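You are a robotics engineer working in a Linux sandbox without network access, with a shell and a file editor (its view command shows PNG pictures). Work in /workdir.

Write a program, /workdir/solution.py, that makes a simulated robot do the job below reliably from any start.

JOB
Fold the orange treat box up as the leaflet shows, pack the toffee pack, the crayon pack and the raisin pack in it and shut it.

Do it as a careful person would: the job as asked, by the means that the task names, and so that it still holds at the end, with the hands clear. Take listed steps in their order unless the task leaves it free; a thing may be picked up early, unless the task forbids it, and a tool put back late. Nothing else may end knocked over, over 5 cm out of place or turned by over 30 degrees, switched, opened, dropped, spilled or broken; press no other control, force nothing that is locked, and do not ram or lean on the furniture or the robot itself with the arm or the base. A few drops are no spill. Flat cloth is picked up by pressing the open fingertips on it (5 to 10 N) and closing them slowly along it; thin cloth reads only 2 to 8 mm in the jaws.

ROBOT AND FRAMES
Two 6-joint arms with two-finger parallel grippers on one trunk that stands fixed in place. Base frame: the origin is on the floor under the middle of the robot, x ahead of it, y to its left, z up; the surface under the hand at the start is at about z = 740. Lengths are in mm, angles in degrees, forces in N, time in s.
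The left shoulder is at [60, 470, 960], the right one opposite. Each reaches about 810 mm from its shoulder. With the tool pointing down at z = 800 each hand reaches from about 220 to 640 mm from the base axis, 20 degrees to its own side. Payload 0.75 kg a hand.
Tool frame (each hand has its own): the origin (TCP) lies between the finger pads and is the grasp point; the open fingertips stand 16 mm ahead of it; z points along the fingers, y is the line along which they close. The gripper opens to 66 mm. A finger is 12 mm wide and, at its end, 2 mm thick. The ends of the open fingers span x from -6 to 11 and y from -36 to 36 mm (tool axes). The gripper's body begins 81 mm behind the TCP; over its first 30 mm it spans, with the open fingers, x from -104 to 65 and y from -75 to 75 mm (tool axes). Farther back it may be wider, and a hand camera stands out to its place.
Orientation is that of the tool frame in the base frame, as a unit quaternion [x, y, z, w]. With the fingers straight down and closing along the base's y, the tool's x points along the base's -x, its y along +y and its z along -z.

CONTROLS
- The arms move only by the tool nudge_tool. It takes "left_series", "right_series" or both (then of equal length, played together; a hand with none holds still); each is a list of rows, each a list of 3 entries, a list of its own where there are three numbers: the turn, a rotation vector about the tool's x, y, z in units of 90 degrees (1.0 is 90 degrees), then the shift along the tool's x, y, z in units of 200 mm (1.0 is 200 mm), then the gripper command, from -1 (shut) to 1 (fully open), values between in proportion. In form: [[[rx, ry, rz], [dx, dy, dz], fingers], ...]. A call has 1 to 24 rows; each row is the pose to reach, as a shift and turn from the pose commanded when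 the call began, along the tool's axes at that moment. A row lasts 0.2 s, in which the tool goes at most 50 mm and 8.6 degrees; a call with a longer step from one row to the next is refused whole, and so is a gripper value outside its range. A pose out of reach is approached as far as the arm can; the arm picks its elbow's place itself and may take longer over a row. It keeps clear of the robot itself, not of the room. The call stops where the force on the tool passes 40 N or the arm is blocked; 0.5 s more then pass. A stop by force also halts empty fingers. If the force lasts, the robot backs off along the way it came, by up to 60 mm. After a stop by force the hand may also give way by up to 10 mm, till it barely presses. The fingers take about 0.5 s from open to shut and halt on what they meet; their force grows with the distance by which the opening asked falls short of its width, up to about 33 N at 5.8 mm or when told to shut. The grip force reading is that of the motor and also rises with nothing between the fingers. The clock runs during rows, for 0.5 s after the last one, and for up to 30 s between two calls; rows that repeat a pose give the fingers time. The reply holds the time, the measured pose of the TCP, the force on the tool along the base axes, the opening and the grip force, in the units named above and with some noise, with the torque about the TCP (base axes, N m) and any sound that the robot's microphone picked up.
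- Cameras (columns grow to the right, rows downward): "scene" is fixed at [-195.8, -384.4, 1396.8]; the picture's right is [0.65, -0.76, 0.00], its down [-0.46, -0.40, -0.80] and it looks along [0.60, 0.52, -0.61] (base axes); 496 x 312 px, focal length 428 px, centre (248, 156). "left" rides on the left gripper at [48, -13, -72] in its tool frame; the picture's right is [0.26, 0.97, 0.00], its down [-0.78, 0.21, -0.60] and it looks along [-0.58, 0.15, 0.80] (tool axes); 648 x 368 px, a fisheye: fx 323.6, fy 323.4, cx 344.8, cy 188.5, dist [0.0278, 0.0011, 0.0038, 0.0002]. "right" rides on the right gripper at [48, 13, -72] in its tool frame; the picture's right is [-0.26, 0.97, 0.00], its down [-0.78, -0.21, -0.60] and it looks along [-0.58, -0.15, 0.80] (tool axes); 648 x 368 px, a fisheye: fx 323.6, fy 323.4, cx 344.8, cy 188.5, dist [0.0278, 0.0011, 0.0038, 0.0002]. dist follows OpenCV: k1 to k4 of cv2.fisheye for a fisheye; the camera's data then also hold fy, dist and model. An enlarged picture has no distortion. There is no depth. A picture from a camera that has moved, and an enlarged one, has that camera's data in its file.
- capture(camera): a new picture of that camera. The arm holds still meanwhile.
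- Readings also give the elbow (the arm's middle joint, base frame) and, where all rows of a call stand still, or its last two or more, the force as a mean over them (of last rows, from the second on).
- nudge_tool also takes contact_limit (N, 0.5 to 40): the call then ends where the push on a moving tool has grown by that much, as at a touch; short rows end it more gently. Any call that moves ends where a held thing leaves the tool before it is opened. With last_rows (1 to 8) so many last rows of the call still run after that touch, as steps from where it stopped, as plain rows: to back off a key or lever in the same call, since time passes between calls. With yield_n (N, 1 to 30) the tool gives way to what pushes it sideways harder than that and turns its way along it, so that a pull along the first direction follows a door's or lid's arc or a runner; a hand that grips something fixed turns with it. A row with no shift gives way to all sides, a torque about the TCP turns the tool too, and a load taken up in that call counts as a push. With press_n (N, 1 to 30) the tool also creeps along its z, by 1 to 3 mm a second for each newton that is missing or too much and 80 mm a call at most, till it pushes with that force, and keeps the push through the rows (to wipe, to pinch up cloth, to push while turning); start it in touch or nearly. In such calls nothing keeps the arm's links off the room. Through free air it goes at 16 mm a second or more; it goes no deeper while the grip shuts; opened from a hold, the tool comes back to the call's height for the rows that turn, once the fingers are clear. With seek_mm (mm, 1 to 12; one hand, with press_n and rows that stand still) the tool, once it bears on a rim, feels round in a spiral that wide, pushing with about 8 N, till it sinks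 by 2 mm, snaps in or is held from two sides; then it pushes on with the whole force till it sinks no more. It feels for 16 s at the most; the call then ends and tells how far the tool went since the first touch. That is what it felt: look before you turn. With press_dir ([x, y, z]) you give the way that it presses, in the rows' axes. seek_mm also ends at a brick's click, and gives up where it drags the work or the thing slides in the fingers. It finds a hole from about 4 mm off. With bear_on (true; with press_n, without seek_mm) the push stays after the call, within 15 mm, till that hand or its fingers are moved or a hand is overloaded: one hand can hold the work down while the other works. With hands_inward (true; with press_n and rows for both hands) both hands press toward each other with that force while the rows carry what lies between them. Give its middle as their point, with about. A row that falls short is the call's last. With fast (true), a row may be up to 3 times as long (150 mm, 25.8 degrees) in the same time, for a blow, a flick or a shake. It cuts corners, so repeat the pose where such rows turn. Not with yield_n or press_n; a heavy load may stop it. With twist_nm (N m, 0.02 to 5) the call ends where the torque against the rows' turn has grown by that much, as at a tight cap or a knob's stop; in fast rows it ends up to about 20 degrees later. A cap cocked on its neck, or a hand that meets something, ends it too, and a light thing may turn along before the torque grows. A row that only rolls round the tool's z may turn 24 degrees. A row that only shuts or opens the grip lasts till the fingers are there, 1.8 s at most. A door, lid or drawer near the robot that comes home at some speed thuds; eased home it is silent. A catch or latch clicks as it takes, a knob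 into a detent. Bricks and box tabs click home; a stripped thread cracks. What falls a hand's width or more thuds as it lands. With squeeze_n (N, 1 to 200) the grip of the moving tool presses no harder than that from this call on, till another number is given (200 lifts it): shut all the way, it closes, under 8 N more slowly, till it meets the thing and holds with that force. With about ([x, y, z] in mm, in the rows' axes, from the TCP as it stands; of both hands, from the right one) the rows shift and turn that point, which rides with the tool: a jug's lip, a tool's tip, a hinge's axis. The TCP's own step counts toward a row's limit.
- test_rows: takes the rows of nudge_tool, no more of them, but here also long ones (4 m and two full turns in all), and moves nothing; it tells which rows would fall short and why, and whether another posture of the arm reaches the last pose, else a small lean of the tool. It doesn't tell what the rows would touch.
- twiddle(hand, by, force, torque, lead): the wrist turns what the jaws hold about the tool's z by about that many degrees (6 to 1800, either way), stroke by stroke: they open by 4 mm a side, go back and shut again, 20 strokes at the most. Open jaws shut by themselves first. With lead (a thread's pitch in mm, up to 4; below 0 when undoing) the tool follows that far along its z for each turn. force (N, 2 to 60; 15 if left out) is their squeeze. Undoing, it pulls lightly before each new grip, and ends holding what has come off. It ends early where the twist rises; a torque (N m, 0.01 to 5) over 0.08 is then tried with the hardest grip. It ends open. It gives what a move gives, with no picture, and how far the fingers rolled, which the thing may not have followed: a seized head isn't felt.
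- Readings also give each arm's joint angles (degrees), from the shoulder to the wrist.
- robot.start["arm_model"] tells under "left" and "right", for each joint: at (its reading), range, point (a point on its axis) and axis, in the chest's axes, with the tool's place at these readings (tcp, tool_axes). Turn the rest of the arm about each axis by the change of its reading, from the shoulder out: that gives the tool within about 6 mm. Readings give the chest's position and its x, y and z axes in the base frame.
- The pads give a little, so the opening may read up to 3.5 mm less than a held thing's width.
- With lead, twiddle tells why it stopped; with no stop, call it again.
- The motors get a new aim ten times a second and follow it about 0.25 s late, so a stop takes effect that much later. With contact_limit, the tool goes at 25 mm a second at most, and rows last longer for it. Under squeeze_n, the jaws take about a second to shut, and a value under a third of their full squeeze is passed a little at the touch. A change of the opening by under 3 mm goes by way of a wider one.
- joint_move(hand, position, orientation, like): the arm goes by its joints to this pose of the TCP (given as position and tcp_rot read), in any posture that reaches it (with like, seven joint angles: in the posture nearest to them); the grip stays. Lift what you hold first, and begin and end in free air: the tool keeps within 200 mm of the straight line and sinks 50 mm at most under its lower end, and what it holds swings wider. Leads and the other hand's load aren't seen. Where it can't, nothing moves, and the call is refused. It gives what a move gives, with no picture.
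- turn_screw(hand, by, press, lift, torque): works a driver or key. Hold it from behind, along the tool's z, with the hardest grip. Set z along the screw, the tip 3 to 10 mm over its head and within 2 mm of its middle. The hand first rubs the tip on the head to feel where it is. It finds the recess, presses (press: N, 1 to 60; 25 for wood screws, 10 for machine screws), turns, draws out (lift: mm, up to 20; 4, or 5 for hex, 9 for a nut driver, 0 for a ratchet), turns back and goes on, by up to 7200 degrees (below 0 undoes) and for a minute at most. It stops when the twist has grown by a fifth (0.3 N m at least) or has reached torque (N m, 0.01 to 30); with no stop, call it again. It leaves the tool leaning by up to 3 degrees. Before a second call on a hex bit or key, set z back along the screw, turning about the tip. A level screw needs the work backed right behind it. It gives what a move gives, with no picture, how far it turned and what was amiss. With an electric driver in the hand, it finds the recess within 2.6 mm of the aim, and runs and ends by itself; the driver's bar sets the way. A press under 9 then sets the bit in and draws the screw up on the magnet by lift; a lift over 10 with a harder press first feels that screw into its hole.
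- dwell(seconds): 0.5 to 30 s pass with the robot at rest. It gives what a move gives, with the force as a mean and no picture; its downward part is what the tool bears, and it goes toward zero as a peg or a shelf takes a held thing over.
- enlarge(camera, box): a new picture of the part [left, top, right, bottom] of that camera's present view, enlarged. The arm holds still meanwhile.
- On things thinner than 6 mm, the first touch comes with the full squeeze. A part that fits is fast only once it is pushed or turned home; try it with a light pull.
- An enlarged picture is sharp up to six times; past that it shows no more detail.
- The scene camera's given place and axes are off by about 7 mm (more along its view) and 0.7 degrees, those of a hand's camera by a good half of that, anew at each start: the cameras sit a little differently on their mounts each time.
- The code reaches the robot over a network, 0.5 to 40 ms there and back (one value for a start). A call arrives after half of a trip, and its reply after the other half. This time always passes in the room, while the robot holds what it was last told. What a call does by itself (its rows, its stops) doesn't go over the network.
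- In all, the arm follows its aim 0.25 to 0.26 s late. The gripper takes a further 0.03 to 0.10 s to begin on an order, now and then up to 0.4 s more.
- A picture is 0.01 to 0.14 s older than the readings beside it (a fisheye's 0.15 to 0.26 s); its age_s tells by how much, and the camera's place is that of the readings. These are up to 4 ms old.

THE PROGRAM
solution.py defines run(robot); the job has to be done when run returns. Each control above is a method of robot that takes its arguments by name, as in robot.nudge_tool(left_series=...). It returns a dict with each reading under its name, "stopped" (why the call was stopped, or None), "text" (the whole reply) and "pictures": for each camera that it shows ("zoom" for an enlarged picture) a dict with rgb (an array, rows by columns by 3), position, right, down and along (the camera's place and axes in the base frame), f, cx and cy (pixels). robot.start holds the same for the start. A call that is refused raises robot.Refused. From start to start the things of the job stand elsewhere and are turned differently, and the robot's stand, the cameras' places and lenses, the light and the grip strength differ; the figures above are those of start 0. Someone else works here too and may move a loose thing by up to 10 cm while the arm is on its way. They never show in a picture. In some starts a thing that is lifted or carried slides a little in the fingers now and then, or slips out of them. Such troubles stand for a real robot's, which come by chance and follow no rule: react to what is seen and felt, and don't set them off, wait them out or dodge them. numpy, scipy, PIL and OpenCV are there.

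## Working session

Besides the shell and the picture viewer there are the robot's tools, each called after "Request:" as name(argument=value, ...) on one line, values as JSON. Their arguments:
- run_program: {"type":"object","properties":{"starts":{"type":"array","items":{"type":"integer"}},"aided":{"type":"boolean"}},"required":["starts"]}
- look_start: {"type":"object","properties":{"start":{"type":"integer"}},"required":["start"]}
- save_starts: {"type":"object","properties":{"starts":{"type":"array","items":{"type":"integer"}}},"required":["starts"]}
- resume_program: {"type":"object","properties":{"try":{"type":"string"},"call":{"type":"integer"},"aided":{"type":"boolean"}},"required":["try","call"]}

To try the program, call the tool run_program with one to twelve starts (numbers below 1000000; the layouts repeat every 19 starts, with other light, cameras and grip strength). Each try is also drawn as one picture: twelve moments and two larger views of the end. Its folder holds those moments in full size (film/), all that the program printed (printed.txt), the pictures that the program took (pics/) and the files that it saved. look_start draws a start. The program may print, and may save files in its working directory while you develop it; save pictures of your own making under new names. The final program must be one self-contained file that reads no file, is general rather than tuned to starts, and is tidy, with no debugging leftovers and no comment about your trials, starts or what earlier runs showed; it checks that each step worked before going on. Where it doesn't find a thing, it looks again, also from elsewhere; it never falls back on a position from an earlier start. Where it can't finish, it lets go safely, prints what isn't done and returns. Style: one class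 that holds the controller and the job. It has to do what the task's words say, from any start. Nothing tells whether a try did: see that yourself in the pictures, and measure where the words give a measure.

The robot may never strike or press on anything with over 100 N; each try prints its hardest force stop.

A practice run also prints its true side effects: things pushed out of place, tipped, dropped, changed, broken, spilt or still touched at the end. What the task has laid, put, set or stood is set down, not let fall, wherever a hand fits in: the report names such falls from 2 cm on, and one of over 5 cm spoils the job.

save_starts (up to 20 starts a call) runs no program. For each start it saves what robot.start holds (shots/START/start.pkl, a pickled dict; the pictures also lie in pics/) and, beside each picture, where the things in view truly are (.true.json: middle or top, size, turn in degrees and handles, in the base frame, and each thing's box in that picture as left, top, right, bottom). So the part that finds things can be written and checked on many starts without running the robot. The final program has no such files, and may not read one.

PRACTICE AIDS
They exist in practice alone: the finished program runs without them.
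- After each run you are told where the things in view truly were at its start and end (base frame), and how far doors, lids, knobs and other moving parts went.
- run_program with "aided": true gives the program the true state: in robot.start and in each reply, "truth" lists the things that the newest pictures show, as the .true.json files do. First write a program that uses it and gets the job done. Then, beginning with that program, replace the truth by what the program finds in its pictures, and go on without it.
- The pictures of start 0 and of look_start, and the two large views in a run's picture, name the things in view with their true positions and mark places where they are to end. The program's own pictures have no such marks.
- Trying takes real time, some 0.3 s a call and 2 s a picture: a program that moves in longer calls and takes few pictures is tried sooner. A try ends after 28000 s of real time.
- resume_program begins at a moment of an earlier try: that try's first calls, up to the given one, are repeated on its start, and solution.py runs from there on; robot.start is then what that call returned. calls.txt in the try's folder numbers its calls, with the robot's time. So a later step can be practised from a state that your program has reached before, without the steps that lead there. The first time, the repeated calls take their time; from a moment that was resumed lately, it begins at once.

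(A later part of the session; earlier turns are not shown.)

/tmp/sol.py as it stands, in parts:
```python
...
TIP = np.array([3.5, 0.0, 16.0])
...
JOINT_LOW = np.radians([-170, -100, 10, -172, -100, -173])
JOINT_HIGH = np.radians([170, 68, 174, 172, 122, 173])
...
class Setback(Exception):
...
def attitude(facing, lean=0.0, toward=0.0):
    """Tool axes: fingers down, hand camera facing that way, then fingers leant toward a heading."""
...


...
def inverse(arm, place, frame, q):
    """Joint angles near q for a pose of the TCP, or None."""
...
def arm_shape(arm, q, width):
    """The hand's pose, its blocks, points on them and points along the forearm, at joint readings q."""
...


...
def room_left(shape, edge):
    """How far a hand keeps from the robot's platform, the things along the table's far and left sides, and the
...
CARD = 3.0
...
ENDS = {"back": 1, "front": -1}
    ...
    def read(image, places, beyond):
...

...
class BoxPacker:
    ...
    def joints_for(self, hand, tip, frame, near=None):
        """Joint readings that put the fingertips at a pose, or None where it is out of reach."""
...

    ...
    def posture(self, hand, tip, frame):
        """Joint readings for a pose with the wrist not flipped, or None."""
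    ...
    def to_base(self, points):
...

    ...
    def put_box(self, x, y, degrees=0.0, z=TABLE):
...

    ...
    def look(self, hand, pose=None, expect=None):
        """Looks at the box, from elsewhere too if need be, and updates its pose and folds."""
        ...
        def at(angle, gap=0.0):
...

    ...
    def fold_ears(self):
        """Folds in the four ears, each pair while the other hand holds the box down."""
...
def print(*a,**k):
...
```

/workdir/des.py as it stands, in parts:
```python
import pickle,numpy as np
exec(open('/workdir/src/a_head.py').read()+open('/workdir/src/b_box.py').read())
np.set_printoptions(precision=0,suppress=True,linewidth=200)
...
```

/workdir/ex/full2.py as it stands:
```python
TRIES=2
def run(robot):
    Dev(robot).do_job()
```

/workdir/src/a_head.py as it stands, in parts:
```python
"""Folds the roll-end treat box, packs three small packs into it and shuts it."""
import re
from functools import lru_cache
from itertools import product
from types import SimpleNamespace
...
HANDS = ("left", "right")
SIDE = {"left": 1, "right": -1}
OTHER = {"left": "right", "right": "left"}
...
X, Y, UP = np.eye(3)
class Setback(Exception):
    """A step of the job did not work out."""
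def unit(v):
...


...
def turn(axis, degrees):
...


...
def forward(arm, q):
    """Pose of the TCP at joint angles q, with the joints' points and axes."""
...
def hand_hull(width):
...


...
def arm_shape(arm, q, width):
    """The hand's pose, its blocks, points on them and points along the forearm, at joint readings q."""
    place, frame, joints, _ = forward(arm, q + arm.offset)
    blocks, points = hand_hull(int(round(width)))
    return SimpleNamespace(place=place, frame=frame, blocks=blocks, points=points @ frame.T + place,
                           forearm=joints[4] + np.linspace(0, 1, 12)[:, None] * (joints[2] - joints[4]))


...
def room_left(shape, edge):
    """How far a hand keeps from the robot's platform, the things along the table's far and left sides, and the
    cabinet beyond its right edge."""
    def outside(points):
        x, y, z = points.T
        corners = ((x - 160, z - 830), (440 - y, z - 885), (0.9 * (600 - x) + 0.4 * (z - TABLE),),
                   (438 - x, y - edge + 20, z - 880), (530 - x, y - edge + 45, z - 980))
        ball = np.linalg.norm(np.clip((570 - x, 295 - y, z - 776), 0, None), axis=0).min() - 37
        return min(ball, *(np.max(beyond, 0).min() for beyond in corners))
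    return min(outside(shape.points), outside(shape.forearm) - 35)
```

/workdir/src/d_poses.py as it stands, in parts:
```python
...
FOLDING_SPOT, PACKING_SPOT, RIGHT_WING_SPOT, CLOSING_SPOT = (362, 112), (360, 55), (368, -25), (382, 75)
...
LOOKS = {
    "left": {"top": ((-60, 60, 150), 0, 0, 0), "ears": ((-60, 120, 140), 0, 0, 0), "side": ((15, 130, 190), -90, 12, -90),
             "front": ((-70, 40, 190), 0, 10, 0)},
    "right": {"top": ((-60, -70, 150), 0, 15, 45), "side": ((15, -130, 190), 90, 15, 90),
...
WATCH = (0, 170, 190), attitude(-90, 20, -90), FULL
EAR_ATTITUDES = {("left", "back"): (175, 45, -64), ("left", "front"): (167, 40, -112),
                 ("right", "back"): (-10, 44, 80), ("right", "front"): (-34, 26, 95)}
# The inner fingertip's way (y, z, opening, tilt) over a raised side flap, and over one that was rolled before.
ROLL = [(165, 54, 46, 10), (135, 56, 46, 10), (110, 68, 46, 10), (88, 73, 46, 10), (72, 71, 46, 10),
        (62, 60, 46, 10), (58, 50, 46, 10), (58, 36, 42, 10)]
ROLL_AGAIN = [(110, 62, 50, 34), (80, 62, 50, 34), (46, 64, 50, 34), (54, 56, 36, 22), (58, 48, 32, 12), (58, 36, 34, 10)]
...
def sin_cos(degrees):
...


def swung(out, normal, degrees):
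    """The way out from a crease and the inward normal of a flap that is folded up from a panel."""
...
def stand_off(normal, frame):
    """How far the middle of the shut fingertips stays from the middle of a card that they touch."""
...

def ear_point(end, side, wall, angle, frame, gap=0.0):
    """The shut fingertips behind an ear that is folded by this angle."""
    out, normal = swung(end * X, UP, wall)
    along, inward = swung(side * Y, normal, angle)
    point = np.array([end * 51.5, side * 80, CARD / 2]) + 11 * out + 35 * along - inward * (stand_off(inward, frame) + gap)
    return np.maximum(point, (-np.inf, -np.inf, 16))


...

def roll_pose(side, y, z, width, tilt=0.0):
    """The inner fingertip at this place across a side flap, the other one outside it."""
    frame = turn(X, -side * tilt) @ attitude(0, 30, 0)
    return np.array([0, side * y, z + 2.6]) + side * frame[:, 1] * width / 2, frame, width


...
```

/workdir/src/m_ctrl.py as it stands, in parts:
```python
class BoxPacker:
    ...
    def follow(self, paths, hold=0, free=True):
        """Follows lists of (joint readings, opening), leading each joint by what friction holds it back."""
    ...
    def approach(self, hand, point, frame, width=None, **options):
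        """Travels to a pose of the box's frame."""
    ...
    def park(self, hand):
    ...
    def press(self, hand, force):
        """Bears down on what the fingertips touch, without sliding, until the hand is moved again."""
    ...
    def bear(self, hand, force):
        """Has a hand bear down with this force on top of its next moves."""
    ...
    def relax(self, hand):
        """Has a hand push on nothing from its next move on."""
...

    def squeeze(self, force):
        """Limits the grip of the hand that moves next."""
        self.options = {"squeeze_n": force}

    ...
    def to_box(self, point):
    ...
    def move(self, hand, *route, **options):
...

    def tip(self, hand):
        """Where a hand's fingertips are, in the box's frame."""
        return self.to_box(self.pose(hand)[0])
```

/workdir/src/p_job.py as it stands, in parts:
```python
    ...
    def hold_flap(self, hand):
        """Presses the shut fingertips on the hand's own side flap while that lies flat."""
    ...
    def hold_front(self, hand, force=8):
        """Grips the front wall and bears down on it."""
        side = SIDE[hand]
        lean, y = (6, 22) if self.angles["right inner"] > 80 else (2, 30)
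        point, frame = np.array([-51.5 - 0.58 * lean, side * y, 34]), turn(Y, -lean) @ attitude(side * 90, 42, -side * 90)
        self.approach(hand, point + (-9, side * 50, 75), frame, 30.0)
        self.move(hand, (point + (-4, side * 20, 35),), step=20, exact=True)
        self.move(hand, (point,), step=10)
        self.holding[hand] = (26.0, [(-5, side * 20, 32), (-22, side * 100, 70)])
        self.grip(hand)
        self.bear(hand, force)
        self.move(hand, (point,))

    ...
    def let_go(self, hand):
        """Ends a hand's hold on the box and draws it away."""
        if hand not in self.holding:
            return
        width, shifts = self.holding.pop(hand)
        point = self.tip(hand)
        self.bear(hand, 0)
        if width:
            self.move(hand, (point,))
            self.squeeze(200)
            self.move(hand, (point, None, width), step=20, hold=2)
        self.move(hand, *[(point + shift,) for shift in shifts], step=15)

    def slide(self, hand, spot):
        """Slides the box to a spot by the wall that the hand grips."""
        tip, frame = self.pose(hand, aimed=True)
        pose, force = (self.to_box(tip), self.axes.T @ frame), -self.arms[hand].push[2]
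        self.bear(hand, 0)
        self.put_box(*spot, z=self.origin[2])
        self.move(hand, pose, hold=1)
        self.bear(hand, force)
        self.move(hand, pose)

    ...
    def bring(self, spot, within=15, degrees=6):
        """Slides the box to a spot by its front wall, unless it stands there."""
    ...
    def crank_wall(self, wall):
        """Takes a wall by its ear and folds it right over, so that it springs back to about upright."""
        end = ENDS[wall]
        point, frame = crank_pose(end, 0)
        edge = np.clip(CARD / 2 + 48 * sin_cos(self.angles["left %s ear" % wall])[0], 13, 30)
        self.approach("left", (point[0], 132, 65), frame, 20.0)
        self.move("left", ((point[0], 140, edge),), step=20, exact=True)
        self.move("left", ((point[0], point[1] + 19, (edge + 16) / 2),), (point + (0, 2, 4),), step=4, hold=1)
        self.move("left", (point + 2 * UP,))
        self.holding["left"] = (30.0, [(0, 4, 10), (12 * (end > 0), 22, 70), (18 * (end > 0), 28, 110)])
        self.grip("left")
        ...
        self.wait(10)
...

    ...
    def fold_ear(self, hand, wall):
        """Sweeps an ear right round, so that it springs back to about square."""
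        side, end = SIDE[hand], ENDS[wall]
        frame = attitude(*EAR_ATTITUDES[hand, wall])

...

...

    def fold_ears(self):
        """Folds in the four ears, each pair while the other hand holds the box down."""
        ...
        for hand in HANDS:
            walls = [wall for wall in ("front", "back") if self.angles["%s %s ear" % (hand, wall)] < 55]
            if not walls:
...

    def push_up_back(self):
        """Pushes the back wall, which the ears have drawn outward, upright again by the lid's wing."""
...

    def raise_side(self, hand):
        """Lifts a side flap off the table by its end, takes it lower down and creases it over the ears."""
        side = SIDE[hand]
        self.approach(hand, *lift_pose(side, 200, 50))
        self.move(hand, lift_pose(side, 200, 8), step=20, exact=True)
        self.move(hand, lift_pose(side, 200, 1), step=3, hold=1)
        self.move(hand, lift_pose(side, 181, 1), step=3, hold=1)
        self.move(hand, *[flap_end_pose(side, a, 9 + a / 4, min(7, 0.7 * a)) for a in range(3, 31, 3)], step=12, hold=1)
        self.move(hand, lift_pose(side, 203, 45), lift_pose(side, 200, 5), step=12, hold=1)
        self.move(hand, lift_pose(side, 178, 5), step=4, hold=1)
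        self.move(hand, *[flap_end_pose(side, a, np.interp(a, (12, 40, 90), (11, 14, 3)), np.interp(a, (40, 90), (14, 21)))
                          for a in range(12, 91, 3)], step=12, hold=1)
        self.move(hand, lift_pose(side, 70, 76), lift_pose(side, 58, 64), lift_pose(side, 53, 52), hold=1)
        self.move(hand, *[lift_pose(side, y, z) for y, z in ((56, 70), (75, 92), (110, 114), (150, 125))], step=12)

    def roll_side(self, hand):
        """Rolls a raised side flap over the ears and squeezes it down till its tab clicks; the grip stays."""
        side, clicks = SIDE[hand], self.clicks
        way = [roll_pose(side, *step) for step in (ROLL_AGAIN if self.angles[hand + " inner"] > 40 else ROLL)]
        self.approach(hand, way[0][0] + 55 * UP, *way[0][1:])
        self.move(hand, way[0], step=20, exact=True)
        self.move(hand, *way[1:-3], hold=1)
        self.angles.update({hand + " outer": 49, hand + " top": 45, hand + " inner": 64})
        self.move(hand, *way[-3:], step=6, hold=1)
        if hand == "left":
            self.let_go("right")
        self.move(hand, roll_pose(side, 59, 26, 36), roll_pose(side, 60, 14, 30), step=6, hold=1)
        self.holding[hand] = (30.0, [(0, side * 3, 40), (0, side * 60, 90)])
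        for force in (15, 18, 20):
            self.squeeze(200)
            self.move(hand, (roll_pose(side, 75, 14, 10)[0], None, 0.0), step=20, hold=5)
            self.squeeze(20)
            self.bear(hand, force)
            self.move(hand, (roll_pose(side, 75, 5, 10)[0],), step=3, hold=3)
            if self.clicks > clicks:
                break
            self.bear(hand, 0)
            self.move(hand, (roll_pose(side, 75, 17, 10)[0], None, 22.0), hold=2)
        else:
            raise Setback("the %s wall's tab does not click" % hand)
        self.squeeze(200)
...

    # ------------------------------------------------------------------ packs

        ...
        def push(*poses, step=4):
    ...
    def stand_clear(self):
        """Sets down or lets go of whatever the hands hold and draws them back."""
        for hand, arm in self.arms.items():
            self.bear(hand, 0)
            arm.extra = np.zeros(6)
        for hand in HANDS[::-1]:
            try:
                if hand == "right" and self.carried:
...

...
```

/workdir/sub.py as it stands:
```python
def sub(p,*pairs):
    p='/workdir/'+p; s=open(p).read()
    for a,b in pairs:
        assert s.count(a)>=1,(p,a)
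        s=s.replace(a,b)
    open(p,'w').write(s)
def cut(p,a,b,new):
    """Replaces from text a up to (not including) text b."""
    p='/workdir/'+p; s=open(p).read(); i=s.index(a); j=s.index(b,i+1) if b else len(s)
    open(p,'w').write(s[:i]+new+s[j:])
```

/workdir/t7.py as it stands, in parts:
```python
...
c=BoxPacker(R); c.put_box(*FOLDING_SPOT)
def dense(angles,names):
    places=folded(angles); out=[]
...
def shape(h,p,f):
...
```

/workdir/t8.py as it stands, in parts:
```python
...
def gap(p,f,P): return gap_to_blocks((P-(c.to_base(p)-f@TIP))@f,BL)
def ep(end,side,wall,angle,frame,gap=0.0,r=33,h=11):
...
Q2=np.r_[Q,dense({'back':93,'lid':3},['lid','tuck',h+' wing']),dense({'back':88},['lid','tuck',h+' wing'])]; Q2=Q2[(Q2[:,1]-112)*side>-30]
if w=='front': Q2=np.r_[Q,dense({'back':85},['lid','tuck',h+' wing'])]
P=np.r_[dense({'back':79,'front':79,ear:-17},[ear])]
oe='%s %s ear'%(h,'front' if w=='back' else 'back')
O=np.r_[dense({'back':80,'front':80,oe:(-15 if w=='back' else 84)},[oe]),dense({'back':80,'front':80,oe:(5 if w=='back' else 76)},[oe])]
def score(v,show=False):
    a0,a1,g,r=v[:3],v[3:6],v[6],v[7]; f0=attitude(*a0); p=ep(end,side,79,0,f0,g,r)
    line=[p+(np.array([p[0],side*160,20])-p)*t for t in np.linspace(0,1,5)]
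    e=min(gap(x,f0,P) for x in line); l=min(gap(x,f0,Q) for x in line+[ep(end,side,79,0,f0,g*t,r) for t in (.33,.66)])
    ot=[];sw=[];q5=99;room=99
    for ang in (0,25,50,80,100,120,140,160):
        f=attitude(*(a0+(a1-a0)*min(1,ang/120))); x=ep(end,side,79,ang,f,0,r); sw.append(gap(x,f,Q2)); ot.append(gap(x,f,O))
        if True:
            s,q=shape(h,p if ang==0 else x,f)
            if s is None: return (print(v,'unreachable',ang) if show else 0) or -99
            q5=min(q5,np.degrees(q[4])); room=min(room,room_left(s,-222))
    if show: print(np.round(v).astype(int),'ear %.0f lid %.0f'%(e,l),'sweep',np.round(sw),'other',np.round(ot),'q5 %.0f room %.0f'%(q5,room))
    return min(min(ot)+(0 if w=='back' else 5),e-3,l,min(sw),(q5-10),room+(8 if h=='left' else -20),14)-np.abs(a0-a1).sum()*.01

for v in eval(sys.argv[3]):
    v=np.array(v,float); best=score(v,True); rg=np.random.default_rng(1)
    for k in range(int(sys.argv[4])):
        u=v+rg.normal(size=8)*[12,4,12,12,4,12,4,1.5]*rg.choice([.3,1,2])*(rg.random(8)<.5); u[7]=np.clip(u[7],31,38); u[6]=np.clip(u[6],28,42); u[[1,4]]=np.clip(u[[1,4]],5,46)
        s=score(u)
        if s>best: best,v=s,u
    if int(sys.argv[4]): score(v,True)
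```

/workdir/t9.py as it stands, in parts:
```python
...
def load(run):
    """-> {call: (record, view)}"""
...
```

```bash
cd /workdir && python3 - <<'E'
s=open('t8.py').read()
s=s.replace("P=np.r_[dense","Q3=np.r_[Q,dense({'back':86},['lid','tuck',h+' wing'])]\nP=np.r_[dense",1)
s=s.replace("sw.append(gap(x,f,Q2))","sw.append(gap(x,f,Q2 if ang<110 else Q3))")
s=s.replace("x=ep(end,side,79,ang,f,0,r);","x=ep(end,side,79,ang,f,0,r,np.interp(ang,(0,120),(11,20)));")
s=s.replace("(q5-10),room+(8 if h=='left' else -20),14)","(q5-6),room+(2 if h=='left' else -20),16)")
s=s.replace("u[7]=np.clip(u[7],31,38); u[6]=np.clip(u[6],28,42)","u[7]=35; u[6]=38")
open('t8.py','w').write(s)
E
(python3 t8.py left back "[(175,45,-64,175,45,-50,38,35),(196,46,-91,150,41,-30,38,35)]" 400 > v/o1 & python3 t8.py right back "[(-47,46,110,-40,46,30,38,35),(-21,46,77,-21,46,20,38,35)]" 400 > v/o3 & wait; python3 t8.py left front "[(170,36,-100,170,36,-90,38,35)]" 0; python3 t8.py right front "[(-20,23,90,-34,24,82,38,35)]" 0; cat v/o1 v/o3)
```

```text
[ 170   36 -100  170   36  -90   38   35] ear 15 lid 77 sweep [60. 49. 36. 24. 21. 21. 25. 32.] other [64. 51. 37. 23. 19. 19. 22. 29.] q5 29 room 4
[-20  23  90 -34  24  82  38  35] ear 12 lid 66 sweep [61. 57. 42. 31. 29. 26. 20. 17.] other [54. 43. 29. 16. 13. 19. 27. 35.] q5 26 room 40
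[175  45 -64 175  45 -50  38  35] ear 5 lid 3 sweep [ 6. 23. 27. 13.  9. 23. 14.  3.] other [52. 53. 45. 33. 29. 29. 25. 16.] q5 24 room 26
[178  46 -97 179  46 -26  38  35] ear 15 lid 15 sweep [14. 14. 25. 17. 22. 33. 29. 22.] other [96. 74. 51. 29. 19. 15. 17. 12.] q5 28 room 10
[196.  46. -91. 150.  41. -30.  38.  35.] unreachable 100
[171  44 -94 165  44 -19  38  35] ear 14 lid 12 sweep [11. 11. 25. 18. 22. 33. 28. 20.] other [93. 69. 46. 24. 18. 17. 22. 12.] q5 27 room 11
[-47.  46. 110. -40.  46.  30.  38.  35.] unreachable 80
[-17  46 107 -19  33  15  38  35] ear 20 lid 22 sweep [12. 10.  6. 18. 22. 26. 19.  9.] other [101.  70.  45.  27.  20.  21.  19.  22.] q5 12 room 26
[-21.  46.  77. -21.  46.  20.  38.  35.] unreachable 50
[18 46 78 19 43 -1 38 35] ear 12 lid 11 sweep [10. 23. 26. 15.  7. 29. 23. 13.] other [65. 38. 23. 11. 10. 12.  8.  4.] q5 10 room 29
```

```bash
cd /workdir && sed -i "s/(0,25,50,80,100,120,140,160)/(0,25,45,65,85,105,130,160)/" t8.py && (python3 t8.py right back "[(-17,46,107,-19,33,15,38,35)]" 900 > v/o1 & python3 t8.py right back "[(-30,46,112,-40,36,5,38,35)]" 900 > v/o3 & wait; cat v/o1 v/o3)
```

```text
[-17  46 107 -19  33  15  38  35] ear 20 lid 22 sweep [12.  9.  6. 11. 20. 22. 23.  8.] other [102.  70.  50.  36.  24.  21.  20.  22.] q5 5 room 26
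[ 31  42  94 -29  26  19  38  35] ear 15 lid 8 sweep [ 8.  8. 11. 14. 18. 14. 19.  8.] other [86. 60. 47. 37. 30. 29. 34. 33.] q5 14 room 34
[-30  46 112 -40  36   5  38  35] ear 19 lid 26 sweep [25. 12.  8.  8. 15. 20. 24. 11.] other [102.  73.  50.  33.  22.  20.  19.  12.] q5 2 room 21
[-61  38 101 -61  36   2  38  35] ear 15 lid 5 sweep [ 5. 13.  8.  5.  8.  8. 25. 10.] other [92. 66. 50. 37. 25. 22. 21. 11.] q5 11 room 43
```

```bash
cd /workdir && python3 - <<'E'
s=open('t8.py').read()
a=s.index("def score"); 
s=s[:a]+'''
def score(v,show=False):
    A=v.reshape(3,3); at=lambda ang: attitude(*[np.interp(ang,(0,50,130),A[:,k]) for k in range(3)]); g,r=38,35
    f0=at(0); p=ep(end,side,79,0,f0,g,r)
    line=[p+(np.array([p[0],side*160,20])-p)*t for t in np.linspace(0,1,4)]
    e=min(gap(x,f0,P) for x in line); l=min(gap(x,f0,Q) for x in line+[ep(end,side,79,0,f0,g*t,r) for t in (.33,.66)])
    ot=[];sw=[];q5=99;room=99; q=None; q46=[]
    for ang in (-1,0,17,33,50,70,90,110,130,160):
        f=at(ang); x=p if ang<0 else ep(end,side,79,ang,f,0,r,np.interp(ang,(0,120),(11,20)))
        q=c.posture(h,c.to_base(x),f) if q is None else c.joints_for(h,c.to_base(x),f,q)
        if q is None: return (print(v,'unreachable',ang) if show else 0) or -99
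        s=arm_shape(c.arms[h],q,0); q5=min(q5,np.degrees(q[4])); room=min(room,room_left(s,-222)); q46.append(np.degrees(q[3]))
        if ang>=0: sw.append(gap(x,f,Q2 if ang<110 else Q3)); ot.append(gap(x,f,O))
    if show: print(np.round(A).astype(int).tolist(),'ear %.0f lid %.0f'%(e,l),'sweep',np.round(sw),'other',np.round(ot),'q5 %.0f room %.0f'%(q5,room),'q4',np.round(q46))
    return min(min(ot)+2,e-1,l,min(sw),(q5-2),room+(4 if h=='left' else -14),18)-np.abs(np.diff(A,axis=0)).sum()*.008
for v in eval(sys.argv[3]):
    v=np.array(v,float); best=score(v,True); rg=np.random.default_rng(1)
    for k in range(int(sys.argv[4])):
        u=v+rg.normal(size=9)*([12,4,12]*3)*rg.choice([.3,1,2])*(rg.random(9)<.35); u[[1,4,7]]=np.clip(u[[1,4,7]],5,46)
        s=score(u)
        if s>best: best,v=s,u
    if int(sys.argv[4]): score(v,True)
'''
open('t8.py','w').write(s)
E
(python3 t8.py right back "[(-10,44,95,-21,28,60,-21,30,20),(-30,44,105,-21,28,60,-21,28,40)]" 900 > v/o1 & python3 t8.py right back "[(-47,46,110,-47,46,68,-20,33,15),(0,42,94,0,34,60,-29,26,19)]" 900 > v/o3 & wait; cat v/o1 v/o3)
```

```text
[[-10, 44, 95], [-21, 28, 60], [-21, 30, 20]] ear 19 lid 12 sweep [10.  2. -4. -6.  1. 11. 25. 22.  7.] other [88. 69. 55. 47. 38. 31. 28. 24. 26.] q5 21 room 27 q4 [ 58.  64.  58.  38.   8.  -8. -21. -28. -31. -29.]
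[[-54, 42, 108], [-55, 39, 41], [-55, 37, 13]] ear 16 lid 9 sweep [ 9. 16. 11.  7. 10. 11. 30. 25. 11.] other [99. 77. 51. 28. 26. 21. 20. 16.  6.] q5 9 room 37 q4 [ 49.  53.  65.  72. -64. -59. -54. -48. -44. -42.]
[[-30, 44, 105], [-21, 28, 60], [-21, 28, 40]] ear 18 lid 24 sweep [20.  4. -4. -6. -2.  5. 17. 14.  4.] other [99. 75. 58. 47. 41. 36. 34. 30. 30.] q5 23 room 31 q4 [ 53.  57.  56.  41.   8.  -1.  -9. -14. -18. -16.]
[[-50, 41, 104], [-50, 40, 43], [-49, 37, 5]] ear 16 lid 10 sweep [10. 15.  8.  7. 11. 14. 30. 25. 12.] other [97. 76. 49. 27. 24. 19. 20. 18.  8.] q5 9 room 37 q4 [ 49.  53.  65.  73. -67. -61. -54. -48. -43. -41.]
[-47.  46. 110. -47.  46.  68. -20.  33.  15.] unreachable 70
[[-42, 46, 83], [-42, 46, 85], [-38, 32, 9]] ear 11 lid 22 sweep [21. 21. 18. 14.  7.  8. 28. 22. 10.] other [76. 72. 68. 60. 41. 28. 24. 24. 17.] q5 9 room 23 q4 [ 70.  79.  82.  83.  84.  93. -50. -44. -36. -34.]
[[0, 42, 94], [0, 34, 60], [-29, 26, 19]] ear 19 lid 8 sweep [ 7.  3.  0. 10. 14. 17. 24. 19.  8.] other [88. 70. 55. 44. 35. 29. 30. 34. 33.] q5 14 room 32 q4 [ 54.  60.  60.  51.  17. -13. -23. -25. -25. -23.]
[[82, 41, 110], [26, 31, 50], [-19, 43, -5]] ear 16 lid 21 sweep [21. 17. 16. 16. 23. 20. 25. 27. 15.] other [99. 75. 58. 38. 24. 16. 13. 17. 19.] q5 18 room 42 q4 [ 47.  51.  54.  39. -11. -39. -50. -51. -49. -47.]
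```

```bash
cd /workdir && (python3 t8.py left back "[(178,46,-97,178,46,-67,179,46,-26)]" 700 > v/o1 & python3 t8.py right back "[(82,41,110,26,31,50,-19,43,-5)]" 700 > v/o3 & wait; cat v/o1 v/o3; python3 t8.py left front "[(168,39,-108,168,38,-95,168,38,-90)]" 0;  python3 t8.py right front "[(-20,23,92,-28,24,85,-34,24,82)]" 0)
```

```text
[178.  46. -97. 178.  46. -67. 179.  46. -26.] unreachable 110
[[178, 46, -96], [175, 46, -54], [126, 46, -46]] ear 15 lid 15 sweep [14. 14. 20. 28. 17. 17. 31. 26. 13.] other [96. 78. 59. 41. 28. 20. 17. 17. 16.] q5 26 room 10 q4 [ 64.  68.  88. 113. 145. 153. 159. 166. 171. 171.]
[[82, 41, 110], [26, 31, 50], [-19, 43, -5]] ear 16 lid 21 sweep [21. 16. 15. 16. 23. 20. 24. 26. 14.] other [98. 75. 58. 38. 24. 16. 13. 18. 20.] q5 19 room 43 q4 [ 47.  50.  53.  38. -10. -38. -49. -50. -48. -46.]
[[68, 44, 112], [28, 31, 49], [-20, 44, -7]] ear 16 lid 20 sweep [20. 17. 15. 16. 21. 17. 25. 27. 15.] other [99. 79. 56. 38. 24. 16. 13. 19. 19.] q5 18 room 34 q4 [ 50.  54.  58.  42. -12. -39. -49. -50. -48. -47.]
[[168, 39, -108], [168, 38, -95], [168, 38, -90]] ear 12 lid 69 sweep [53. 49. 44. 39. 29. 23. 20. 23. 31.] other [61. 55. 47. 37. 26. 20. 18. 20. 29.] q5 31 room 14 q4 [75. 68. 71. 74. 77. 77. 78. 80. 83. 86.]
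[[-20, 23, 92], [-28, 24, 85], [-34, 24, 82]] ear 11 lid 65 sweep [60. 62. 51. 41. 33. 29. 27. 22. 17.] other [54. 47. 39. 30. 19. 15. 15. 22. 35.] q5 27 room 41 q4 [26. 26. 26. 25. 23. 21. 20. 18. 16. 15.]
```

```bash
cd /workdir && python3 t8.py left back "[(178,46,-92,175,45,-62,170,45,-52),(175,45,-64,175,45,-64,175,45,-64),(178,45,-92,170,43,-62,150,42,-52),(178,45,-92,170,43,-62,135,44,-54)]" 0; cat mock.py | head -80
```

```text
[[178, 46, -92], [175, 45, -62], [170, 45, -52]] ear 14 lid 15 sweep [15. 13. 15. 26. 19.  7. 22. 17.  1.] other [91. 78. 62. 47. 39. 33. 31. 29. 16.] q5 25 room 9 q4 [ 67.  73.  87. 105. 126. 135. 143. 150. 156. 155.]
[[175, 45, -64], [175, 45, -64], [175, 45, -64]] ear 5 lid 3 sweep [ 6. 16. 24. 25. 21.  9. 12.  5. -8.] other [52. 55. 56. 49. 42. 38. 37. 37. 25.] q5 27 room 26 q4 [105. 115. 117. 120. 122. 125. 128. 128. 128. 126.]
[[178, 45, -92], [170, 43, -62], [150, 42, -52]] ear 14 lid 13 sweep [13. 11. 16. 25.  9.  7. 17. 13.  1.] other [91. 78. 62. 47. 37. 31. 29. 30. 20.] q5 20 room 12 q4 [ 66.  72.  86. 102. 124. 132. 139. 146. 153. 151.]
[[178, 45, -92], [170, 43, -62], [135, 44, -54]] ear 14 lid 13 sweep [13. 11. 16. 25.  8.  8. 17. 19.  6.] other [91. 78. 62. 47. 36. 28. 25. 25. 18.] q5 23 room 12 q4 [ 66.  72.  86. 102. 124. 132. 138. 145. 150. 148.]
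import sys,pickle,json,os,copy,numpy as np,cv2
from types import SimpleNamespace
from scipy.spatial.transform import Rotation as Rot
GAP=float(os.environ.get('GAP',12))
D='/tmp/m'+os.environ.get('M',''); os.makedirs(D,exist_ok=True); os.chdir(D); os.system('rm -f %s/*'%D)
G={}; exec(compile(open(os.environ.get('SOL','/workdir/solution.py')).read(),'/workdir/solution.py','exec'),G); g=SimpleNamespace(**G)
G['deflection']=lambda *a:np.zeros(6)
COL={'crayon':(55,100,170),'toffee':(220,190,60),'raisin':(200,50,35)}
class Mock:
    class Refused(Exception): pass
    def __init__(s,n):
        s.start=pickle.load(open(f'/workdir/shots/{n}/start.pkl','rb')); T={}
        for c in ['scene','left','right']:
            for t in json.load(open(f'/workdir/shots/{n}/pics/000_{c}.true.json'))['things']: T[t['name']]=t
        s.edge=-267 if n%19==5 else -222; s.inbox={}; s.t=0; s.calls=0; s.pics=0; b=T['orange treat box']; s.blank=[*b['centre'][:2],b['yaw']+90]
        s.packs={k:[*T[k+' pack']['centre'][:2],T[k+' pack']['yaw']+90] for k in COL}
        s.arms={h:g.make_arm(s.start,h) for h in g.HANDS}; s.q={h:a.rest.copy() for h,a in s.arms.items()}; s.c=copy.deepcopy(s.q); s.w={h:66 for h in s.q}
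        s.qlog=[]; s.off={h:np.zeros(6) for h in s.q}; s.flat=True
    def sync(s,dev):
        s.flat=False; s.packs={k:p.values for k,p in dev.packs.items()}
        for h,a in dev.arms.items(): s.q[h]=a.read.copy(); s.c[h]=a.sent.copy(); s.arms[h].offset=a.offset; s.arms[h].mount=a.mount
    def nudge_tool(s,**kw):
        H=[h for h in s.q if kw.get(h+'_series') is not None]; base={h:g.forward(s.arms[h],s.c[h])[:2] for h in H}; d=s.dev
        n=len(kw[H[0]+'_series']); assert 1<=n<=24; gaps=[]; low=room=bx=999; q5=9; free=d.where.startswith('travel')
        box=d.to_base(g.box_points(d.angles))
        for k in range(n):
            for h in H:
                r,dd,gr=kw[h+'_series'][k]; a=s.arms[h]; p0,r0=base[h]; assert -1<=gr<=1
                s.c[h]=g.inverse(a,p0+r0@np.array(dd)*200,r0@g.rot(np.array(r)*np.pi/2),s.c[h]); s.w[h]=(gr+1)*33
                s.q[h]=np.clip(s.q[h],s.c[h]+g.JOINT_LAG[1],s.c[h]+g.JOINT_LAG[0]); s.qlog.append((h,s.q[h].copy())); q5=min(q5,s.q[h][4])
            S={h:g.arm_shape(s.arms[h],s.q[h],s.w[h]) for h in s.q}
            for h in H:
                low=min(low,(g.block_points(g.HAND_BLOCKS)@S[h].frame.T+S[h].place)[:,2].min()-740); room=min(room,g.room_left(S[h],d.edge))
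                if free: bx=min(bx,g.gap_to_hand(S[h],box))
            gaps.append(g.arm_gap(*S.values()))
        o=''
        if min(gaps)<GAP: o+=' GAP %d'%min(gaps)
        if low<-6 or room<12: o+=' ROOM table %.0f room %.0f'%(low,room)
        if bx<8: o+=' BOX %.0f'%bx
        if q5<.12: o+=' q5 %.0f'%np.degrees(q5)
        if o: print('   #',s.calls+1,d.where,o)
        s.t+=n*.2+.5; s.calls+=1
        if free: s.tt=getattr(s,'tt',0)+n*.2+.5
        return s.reply()
    def reply(s):
        d=s.dev; o=dict(stopped=None,text='t: heard: click' if 'roll_side' in d.where else 't: 0',t=round(s.t,1))
        for h,q in s.q.items():
            p,r=g.forward(s.arms[h],q)[:2]; w=s.w[h]
            if h=='right' and w<1 and 'pack' in d.where+'pack'*bool(d.carried):
                k=d.carried or min(s.packs,key=lambda k:np.linalg.norm(p[:2]-s.packs[k][:2])); w=g.PACKS[k].size[0]-1
                if d.carried: t=p+r@g.TIP; s.packs[k]=[t[0],t[1],np.degrees(np.arctan2(-r[0,1],r[1,1]))]
            o[h+'_position']=p; o[h+'_tcp_rot']=Rot.from_matrix(r).as_quat(); o[h+'_joint angles']=np.insert(np.degrees(q),2,0); o[h+'_wrist_force']=[0,0,0]; o[h+'_grip_width']=w; o[h+'_gripper_force']=0
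        return o
    def dwell(s,seconds): s.t+=seconds; return s.reply()
    def capture(s,camera):
        s.pics+=1; s.calls+=1; d=s.dev; a=s.arms[camera]; p=dict(s.start['pictures'][camera]); v=g.make_view(p,*g.camera_pose(a,s.q[camera]+a.offset,a.mount))
        im=np.full((368,648,3),(60,40,30),np.uint8)
        def paint(F,c,hull=False):
            L=g.pixel_loops(v,F)
            if hull: L=[cv2.convexHull(l.astype(np.float32))[:,0] for l in L]
            m=g.covered((368*2,648*2),[l*2+.5 for l in L]); m=cv2.erode(cv2.morphologyEx(m,cv2.MORPH_CLOSE,np.ones((7,7))),np.ones((2,2)))
            m=cv2.resize(m.astype(np.float32),(648,368),interpolation=cv2.INTER_AREA)[...,None]; im[:]=im*(1-m)+m*np.array(c)
        paint([g.sampled(np.array([[x,y,740.],[x+100,y,740],[x+100,y+100,740],[x,y+100,740]]),10) for x in range(215,800,100) for y in range(s.edge,500,100)],(190,195,200))
        if any('drag_to' in l for l in [open('log.txt').read()]) or d.angles['left back ear']: s.flat=False
        paint(g.placed(g.box_faces(d.angles),*(s.blank if s.flat else d.box_pose())),(215,100,35))
        for k,q in s.packs.items():
            w,l,h=g.PACKS[k].size
            if k in d.packed or k in s.inbox: q=[*d.to_base((4,s.inbox.setdefault(k,d.packed.get(k)),0))[:2],0]
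            if k!=d.carried and (k not in d.packed or d.angles['lid']<20): paint(g.placed(g.block_faces((l,w,h)),*q),COL[k])
        o=g.OTHER[camera]; S=g.arm_shape(s.arms[o],s.q[o],s.w[o])
        F=[g.block_points(b[None])@S.frame.T+S.place for b in S.blocks]+[c+g.block_points(np.array([[[-30.]*3,[30.]*3]])) for c in S.forearm]
        F=[f for f in F if ((f-v.place)@v.axes[:,2]).min()>10]
        if F: paint(F,(25,22,22),True)
        S=g.arm_shape(a,s.q[camera],66); e=g.FINGER[0]+(g.FINGER[1]-g.FINGER[0])*3.6; F=[]
        for sd in (1,-1):
            r=[np.array([[x0,sd*(y0+s.w[camera]/2-33),z],[x1,sd*(y0+s.w[camera]/2-33),z],[x1,sd*(y1+s.w[camera]/2-33),z],[x0,sd*(y1+s.w[camera]/2-33),z]]) for z,x0,x1,y0,y1 in (g.FINGER[0],e)]
            F+=[g.sampled(np.array([r[0][k-1],r[0][k],r[1][k],r[1][k-1]]),3)@S.frame.T+S.place for k in range(4)]
        paint(F,(25,22,22)); p['rgb']=im; cv2.imwrite('m%03d.png'%s.calls,im[...,::-1])
        return dict(text='taken',stopped=None,pictures={camera:p})
if __name__=='__main__':
```

```bash
cd /workdir && cp -r src src_089
python3 - <<'E'
from sub import sub,cut
sub('src/a_head.py',
('import re\n','import re\nfrom contextlib import suppress\n'),
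('''    """The hand's pose, its blocks, points on them and points along the forearm, at joint readings q."""
    place, frame, joints, _ = forward(arm, q + arm.offset)
    blocks, points = hand_hull(int(round(width)))
    return SimpleNamespace(place=place, frame=frame, blocks=blocks, points=points @ frame.T + place,
''','''    """The hand's pose and blocks, points on them (true and as read) and on the forearm, at joint readings q."""
    place, frame, joints, _ = forward(arm, q + arm.offset)
    read_place, read_frame = forward(arm, q)[:2]
    blocks, points = hand_hull(int(round(width)))
    return SimpleNamespace(place=place, frame=frame, blocks=blocks, points=points @ frame.T + place,
                           read_points=points @ read_frame.T + read_place,
'''),
('''    return min(outside(shape.points), outside(shape.forearm) - 35)
''','''    platform = np.maximum(shape.read_points[:, 0] - 165, shape.read_points[:, 2] - 835).min()
    return min(outside(shape.points), outside(shape.forearm) - 35, platform)
'''))
sub('src/d_poses.py',
('''"ears": ((-60, 120, 140), 0, 0, 0), "side": ((15, 130, 190), -90, 12, -90),
             "front": ((-70, 40, 190), 0, 10, 0)},''','''"ears": ((5, 150, 150), -90, 12, -90),
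             "side": ((15, 130, 190), -90, 12, -90), "front": ((-70, 40, 190), 0, 10, 0)},'''),
('''EAR_ATTITUDES = {("left", "back"): (175, 45, -64), ("left", "front"): (167, 40, -112),
                 ("right", "back"): (-10, 44, 80), ("right", "front"): (-34, 26, 95)}
''','''# The attitudes (facing, lean, toward) of the hand that sweeps an ear, with the ear at 0, 50 and 130 degrees.
EAR_ATTITUDES = {("left", "back"): [(178, 46, -92), (172, 44, -60), (135, 44, -52)],
                 ("left", "front"): [(168, 39, -108), (168, 38, -95), (168, 38, -90)],
                 ("right", "back"): [(70, 43, 112), (27, 31, 49), (-20, 44, -7)],
                 ("right", "front"): [(-20, 23, 92), (-28, 24, 85), (-34, 24, 82)]}
'''))
cut('src/d_poses.py','def ear_point','def roll_pose','''def ear_pose(hand, wall, standing, angle, gap=0.0):
    """The shut fingertips behind an ear that is folded by this angle, on a wall that stands at that one."""
    frame = attitude(*(np.interp(angle, (0, 50, 130), knots) for knots in zip(*EAR_ATTITUDES[hand, wall])))
    out, normal = swung(ENDS[wall] * X, UP, standing)
    along, inward = swung(SIDE[hand] * Y, normal, angle)
    point = np.array([ENDS[wall] * 51.5, SIDE[hand] * 80, CARD / 2]) + np.interp(angle, (0, 120), (11, 20)) * out
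    point = point + 35 * along - inward * (stand_off(inward, frame) + gap)
    return np.maximum(point, (-np.inf, -np.inf, 16)), frame


def ramp_pose(side, y, z, width=56.0):
    """The outer fingertip at this place across a side flap, its pad leaning like a ramp."""
    frame = turn(X, -side * 38) @ attitude(0)
    return np.array([0, side * y, z]) - side * frame[:, 1] * width / 2, frame, width


def under_flap(side, angle):
    """The outer finger under a side flap that is raised by this angle: first the pad bears it, then the tip."""
    (sin, cos), (ramp_sin, ramp_cos) = sin_cos(angle), sin_cos(max(angle, 47))
    return ramp_pose(side, 81 + 106 * cos - 36 * ramp_cos, CARD / 2 + 106 * sin - 36 * ramp_sin)


''')
sub('src/m_ctrl.py',
('''    def squeeze(self, force):''','''    def loosen(self, hand, width):
        """Takes all push off a hand where it is, and only then opens its fingers."""
        arm = self.arms[hand]
        self.relax(hand)
        arm.lead = np.zeros(6)
        self.press(hand, 0)
        self.squeeze(200)
        self.follow({hand: [(arm.read, width)]}, hold=2, free=False)

    def squeeze(self, force):'''),
('''    def tip(self, hand):''','''    def aim(self, hand):
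        """The pose at which a hand is aimed, in the box's frame."""
        tip, frame = self.pose(hand, aimed=True)
        return self.to_box(tip), self.axes.T @ frame

    def tip(self, hand):'''))
sub('src/p_job.py',
('''(6, 22) if self.angles["right inner"] > 80 else (2, 30)''','''(6, 22) if self.angles["left inner"] > 80 else (2, 26 + 4 * side)'''),
('''        point = self.tip(hand)
        self.bear(hand, 0)
        if width:
            self.move(hand, (point,))
            self.squeeze(200)
            self.move(hand, (point, None, width), step=20, hold=2)
''','''        if width:
            self.loosen(hand, width)
        self.relax(hand)
        point = self.tip(hand)
'''),
('''        tip, frame = self.pose(hand, aimed=True)
        pose, force = (self.to_box(tip), self.axes.T @ frame), -self.arms[hand].push[2]
''','''        pose, force = self.aim(hand), -self.arms[hand].push[2]
'''),
('''        edge = np.clip(CARD / 2 + 48 * sin_cos(self.angles["left %s ear" % wall])[0], 13, 30)
        self.approach("left", (point[0], 132, 65), frame, 20.0)
        self.move("left", ((point[0], 140, edge),), step=20, exact=True)
        self.move("left", ((point[0], point[1] + 19, (edge + 16) / 2),), (point + (0, 2, 4),), step=4, hold=1)
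''','''        sin, cos = sin_cos(self.angles["left %s ear" % wall])
        edge, inside = np.array([point[0], 80 + 48 * cos, max(CARD / 2 + 48 * sin, 13)]), point + (0, 2, 4)
        outside = np.maximum(edge + 16 * unit(edge - inside), (-np.inf, -np.inf, 13))
        self.approach("left", outside + (0, -6, 48), frame, 20.0)
        self.move("left", (outside,), step=20, exact=True)
        self.move("left", (edge,), (inside,), step=4, hold=1)
'''),
('for wall in ("front", "back") if self.angles["%s %s ear"','for wall in ENDS if self.angles["%s %s ear"'),
)
cut('src/p_job.py','        side, end = SIDE[hand], ENDS[wall]\n        frame = attitude(*EAR','    def fold_ears','''        side, standing = SIDE[hand], self.angles[wall]
        start, frame = ear_pose(hand, wall, standing, 0, 38)
        self.approach(hand, (start[0], side * 160, 60), frame, 0.0)
        self.move(hand, ((start[0], side * 145, 20),), step=30, exact=True)
        self.move(hand, (start,), step=15)
        self.move(hand, *[ear_pose(hand, wall, standing, angle) for angle in range(0, 161, 10)], step=10, hold=2)
        self.move(hand, *[ear_pose(hand, wall, standing, angle) for angle in range(140, 59, -20)], step=12)
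        point = self.aim(hand)[0]
        self.move(hand, (point + (0, side * 25, 50),), (point + (0, side * 30, 100),), step=20)

''')
cut('src/p_job.py','    def raise_side','    # ------------------------------------------------------------------ packs','''    def raise_side(self, hand):
        """Gets a finger under a side flap while the other hand tips the box, raises the flap and creases its top."""
        side, holder = SIDE[hand], OTHER[hand]
        self.approach(hand, *ramp_pose(side, 204, 50))
        self.move(hand, ramp_pose(side, 204, 6), step=20, exact=True)
        point, frame = self.aim(holder)
        pivot = -side * (84 if self.angles[holder + " inner"] > 80 else 190) * Y
        swing = turn(X, side * np.degrees(36 / (190 + abs(pivot[1]))))
        self.bear(holder, 0)
        self.move(holder, (pivot + swing @ (point - pivot) + 2 * UP, swing @ frame), step=5, hold=1)
        self.move(hand, ramp_pose(side, 162, 6), hold=1)
        self.move(holder, (point, frame), step=5)
        self.bear(holder, 15)
        self.move(holder, (point,))
        self.move(hand, *[under_flap(side, angle) for angle in range(18, 85, 6)], step=12, hold=1)
        self.move(hand, *[ramp_pose(side, y, z) for y, z in CREASE], step=5, hold=2)
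        self.move(hand, *[ramp_pose(side, y, z) for y, z in ((62, 70), (75, 92), (110, 114), (150, 125))], step=12)

    def roll_side(self, hand):
        """Rolls a raised side flap over the ears and squeezes it down till its tab clicks."""
        side, clicks = SIDE[hand], self.clicks
        way = [roll_pose(side, *step) for step in (ROLL_AGAIN if self.angles[hand + " inner"] > 40 else ROLL)]
        self.approach(hand, way[0][0] + 55 * UP, *way[0][1:])
        self.move(hand, way[0], step=20, exact=True)
        self.move(hand, *way[1:-3], hold=1)
        self.angles.update({hand + " outer": 49, hand + " top": 45, hand + " inner": 64})
        self.holding[hand] = (24.0, [(0, side * 3, 60), (0, side * 60, 100)])
        self.move(hand, *way[-3:], step=6, hold=1)
        self.move(hand, roll_pose(side, 59, 26, 36), roll_pose(side, 60, 14, 30), step=6, hold=1)
        for force in (15, 18, 20):
            self.squeeze(200)
            self.move(hand, (roll_pose(side, 75, 14, 10)[0], None, 0.0), step=20, hold=5)
            self.squeeze(20)
            self.bear(hand, force)
            with suppress(Setback):
                self.move(hand, (roll_pose(side, 75, 5, 10)[0],), step=3, hold=6)
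            self.loosen(hand, 22.0)
            if self.clicks > clicks:
                break
            self.move(hand, (roll_pose(side, 75, 17, 10)[0],), hold=1)
        else:
            raise Setback("the %s wall's tab does not click" % hand)
        self.angles.update({hand + " outer": 89, hand + " top": 84, hand + " inner": 96},
                           **{"%s %s ear" % (hand, wall): 89 for wall in ENDS})
        self.let_go(hand)

    def fold_side(self, hand):
        """Folds one double side wall while the other hand holds the front wall."""
        outer = hand + " outer"
        self.bring(FOLDING_SPOT, 20, 8)
        if hand == "right" and self.angles["back"] < 83:
            if "left" not in self.holding:
                self.hold_flap("left")
                self.look("right", "side")
            self.push_up_back()
        self.let_go(hand)
        self.park(hand)
        self.let_go(OTHER[hand])
        self.hold_front(OTHER[hand], 15)
        self.look(hand, "side", {"back": 85, "front": 87})
        for _ in range(2):
            if self.angles[outer] < 33:
                self.raise_side(hand)
                self.look(hand, "side", {outer: 42, hand + " top": 30, hand + " inner": 10})
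        if self.angles[outer] < 33:
            raise Setback("the %s side flap does not come up" % hand)
        if hand == "right":
            self.push_up_back()
        self.roll_side(hand)

    def fold_sides(self):
        """Folds up both double side walls and slides the tray to where it is packed."""
        for hand in HANDS[::-1]:
            if self.angles[hand + " inner"] < 80:
                self.fold_side(hand)
        if "right" in self.holding:
            self.park("left")
            self.slide("right", PACKING_SPOT)
            self.let_go("right")
        self.look("left", "side", {"back": 84, "front": 84})
        if min(self.angles[hand + " outer"] for hand in HANDS) < 78:
            raise Setback("a side wall has sprung open")

''')
sub('src/p_job.py',('''        for hand, arm in self.arms.items():
            self.bear(hand, 0)
            arm.extra = np.zeros(6)
        for hand in HANDS[::-1]:
''','''        for hand in [hand for hand in HANDS[::-1] if hand not in self.holding] + list(self.holding)[::-1]:
            self.relax(hand)
'''))
sub('src/d_poses.py',("# The inner fingertip's way","# The outer fingertip's way (y, z) as it creases the top of an upright side flap.\nCREASE = [(82, 69), (74, 68), (66, 62), (61, 54), (61, 48)]\n# The inner fingertip's way"))
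E
cat ma; ./b ex/full2.py; ./ma 13 0 3 2>&1 | grep -v -E 'crank_wall|fold_tuck:|shut:|room 1[012]$|lid has sprung' | cut -c1-150 | head -70
```

```text
#!/bin/bash
# mock over many starts, two at a time
cp /workdir/solution.py /tmp/sol.py
printf '%s\n' "$@" | xargs -P2 -I{} bash -c 'M={} SOL=/tmp/sol.py python3 /workdir/mock.py {} > /tmp/mock{}.txt 2>&1'
for n in "$@"; do echo "== $n $(grep -c put_aside: /tmp/m$n/log.txt) $(grep 'mock ok' /tmp/mock$n.txt)"; grep -E '#|Setback|Not done|Error|While' /tmp/mock$n.txt | cut -c1-150; done
== 13 0 mock ok t=399 travel=230 calls=180 pics=27
   # 129 fold_ear:1213<fold_ears  ROOM table 27 room -8
   # 130 fold_ear:1214<fold_ears  ROOM table 23 room 1
   # 131 fold_ear:1215<fold_ears  ROOM table 21 room 8
   # 136 fold_ear:1213<fold_ears  ROOM table 41 room 9
   # 137 fold_ear:1214<fold_ears  ROOM table 37 room 9
Setback while folding in the ears: the right hand cannot reach [405.  65. 765.].
Setback while folding in the ears: the right hand cannot reach [406.  65. 765.].
Not done: folding in the ears, folding the side walls, packing, folding the wings, folding the tuck flap, shutting the lid.
== 0 0 mock ok t=822 travel=352 calls=400 pics=49
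   # 118 fold_ear:1213<fold_ears  ROOM table 28 room -7
   # 119 fold_ear:1214<fold_ears  ROOM table 24 room 2
   # 201 let_go:1085<fold_side  ROOM table 46 room 9
   # 212 raise_side:1249<fold_side  ROOM table 47 room 2
   # 214 raise_side:1255<fold_side  ROOM table 47 room 4
== 3 0 mock ok t=860 travel=364 calls=422 pics=51
   # 140 fold_ear:1213<fold_ears  ROOM table 27 room -6
   # 141 fold_ear:1214<fold_ears  ROOM table 23 room 1
   # 223 let_go:1085<fold_side  ROOM table 46 room 9
   # 234 raise_side:1249<fold_side  ROOM table 47 room 1
   # 236 raise_side:1255<fold_side  ROOM table 47 room 4
```

```bash
cd /workdir && cat > t12.py <<'E'
exec(open('t7.py').read().split("def dense")[0])
import glob
np.set_printoptions(precision=0,suppress=True,linewidth=200)
for s in (1,2,4,6,9,10,11,12,18):
  d=pickle.load(open('runs/089_start%d/fold_ears.pkl'%s,'rb')); c.arms=d['arms']
  for h,w in (('right','back'),('left','back')):
   o=[]
   for spot in ((362,112,0),(378,120,5),(350,100,-5),(375,125,-5),(350,120,5)):
    c.put_box(*spot); p,f=ear_pose(h,w,78,0,38); q=c.posture(h,c.to_base(p),c.axes@f); Q=[]
    for a in range(0,161,5):
        p,f=ear_pose(h,w,78,a); q=inverse(c.arms[h],c.to_base(p)-c.axes@f@TIP,c.axes@f,q+c.arms[h].offset)
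        if q is None: break
        q=q-c.arms[h].offset; Q.append(np.degrees(q))
    Q=np.array(Q); bad=(Q<np.degrees(JOINT_LOW))|(Q>np.degrees(JOINT_HIGH))
    o.append('%s q5 %.0f q2 %.0f q4 %.0f'%(('!%s'%np.flatnonzero(bad.any(0)) if bad.any() else '')+('' if len(Q)==33 else 'none%d'%len(Q)),Q[:,4].min(),Q[:,1].max(),np.abs(Q[:,3]).max()))
   print(s,h[0],' |'.join(o))
E
python3 t12.py
```

```text
Traceback (most recent call last):
  File "/workdir/t12.py", line 11, in <module>
    p,f=ear_pose(h,w,78,a); q=inverse(c.arms[h],c.to_base(p)-c.axes@f@TIP,c.axes@f,q+c.arms[h].offset)
                                                                                   ~^~~~~~~~~~~~~~~~~
TypeError: unsupported operand type(s) for +: 'NoneType' and 'float'
```

```bash
cd /workdir && sed -i 's/^    for a in range(0,161,5):/    if q is None: o.append("nostart"); continue\n    for a in range(0,161,5):/' t12.py && python3 t12.py
```

```text
1 r  q5 16 q2 68 q4 59 |nostart | q5 11 q2 65 q4 68 |![1]none31 q5 16 q2 81 q4 59 |nostart
1 l  q5 24 q2 36 q4 155 | q5 23 q2 35 q4 163 | q5 24 q2 38 q4 147 | q5 25 q2 40 q4 135 | q5 26 q2 33 q4 170
2 r  q5 14 q2 67 q4 56 |nostart | q5 9 q2 65 q4 65 |![1]none31 q5 14 q2 80 q4 56 |nostart
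2 l  q5 22 q2 36 q4 157 | q5 21 q2 35 q4 165 | q5 22 q2 38 q4 149 | q5 23 q2 40 q4 137 |![3] q5 24 q2 33 q4 172
4 r  q5 17 q2 67 q4 62 |nostart | q5 12 q2 65 q4 71 |![1]none31 q5 17 q2 80 q4 62 |nostart
4 l  q5 22 q2 36 q4 157 | q5 22 q2 35 q4 165 | q5 22 q2 38 q4 149 | q5 24 q2 40 q4 138 |![3] q5 25 q2 33 q4 172
6 r ![1] q5 14 q2 68 q4 56 |nostart | q5 9 q2 66 q4 64 |![1]none31 q5 14 q2 81 q4 56 |nostart
6 l  q5 23 q2 37 q4 152 | q5 22 q2 36 q4 160 | q5 23 q2 38 q4 144 | q5 24 q2 40 q4 133 | q5 25 q2 33 q4 168
9 r  q5 15 q2 68 q4 56 |nostart | q5 10 q2 66 q4 65 |![1]none31 q5 15 q2 81 q4 56 |nostart
9 l  q5 24 q2 36 q4 157 | q5 23 q2 35 q4 165 | q5 24 q2 38 q4 149 | q5 25 q2 40 q4 137 |![3] q5 26 q2 33 q4 172
10 r  q5 12 q2 68 q4 54 |nostart | q5 7 q2 65 q4 63 |![1]none31 q5 12 q2 81 q4 54 |nostart
10 l  q5 22 q2 36 q4 156 | q5 22 q2 35 q4 164 | q5 22 q2 38 q4 148 | q5 23 q2 40 q4 137 | q5 24 q2 33 q4 172
11 r  q5 15 q2 68 q4 56 |nostart | q5 10 q2 65 q4 65 |![1]none31 q5 15 q2 81 q4 57 |nostart
11 l  q5 24 q2 37 q4 154 | q5 23 q2 36 q4 162 | q5 24 q2 38 q4 145 | q5 25 q2 40 q4 134 | q5 26 q2 33 q4 169
12 r ![1] q5 13 q2 68 q4 57 |nostart | q5 8 q2 66 q4 66 |![1]none31 q5 13 q2 81 q4 58 |nostart
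12 l  q5 23 q2 36 q4 152 | q5 22 q2 36 q4 160 | q5 23 q2 38 q4 144 | q5 24 q2 40 q4 133 | q5 25 q2 33 q4 167
18 r ![1] q5 16 q2 68 q4 55 |nostart | q5 11 q2 66 q4 64 |![1]none31 q5 16 q2 81 q4 55 |nostart
18 l  q5 22 q2 37 q4 151 | q5 22 q2 36 q4 159 | q5 22 q2 38 q4 143 | q5 23 q2 40 q4 132 | q5 24 q2 33 q4 166
```

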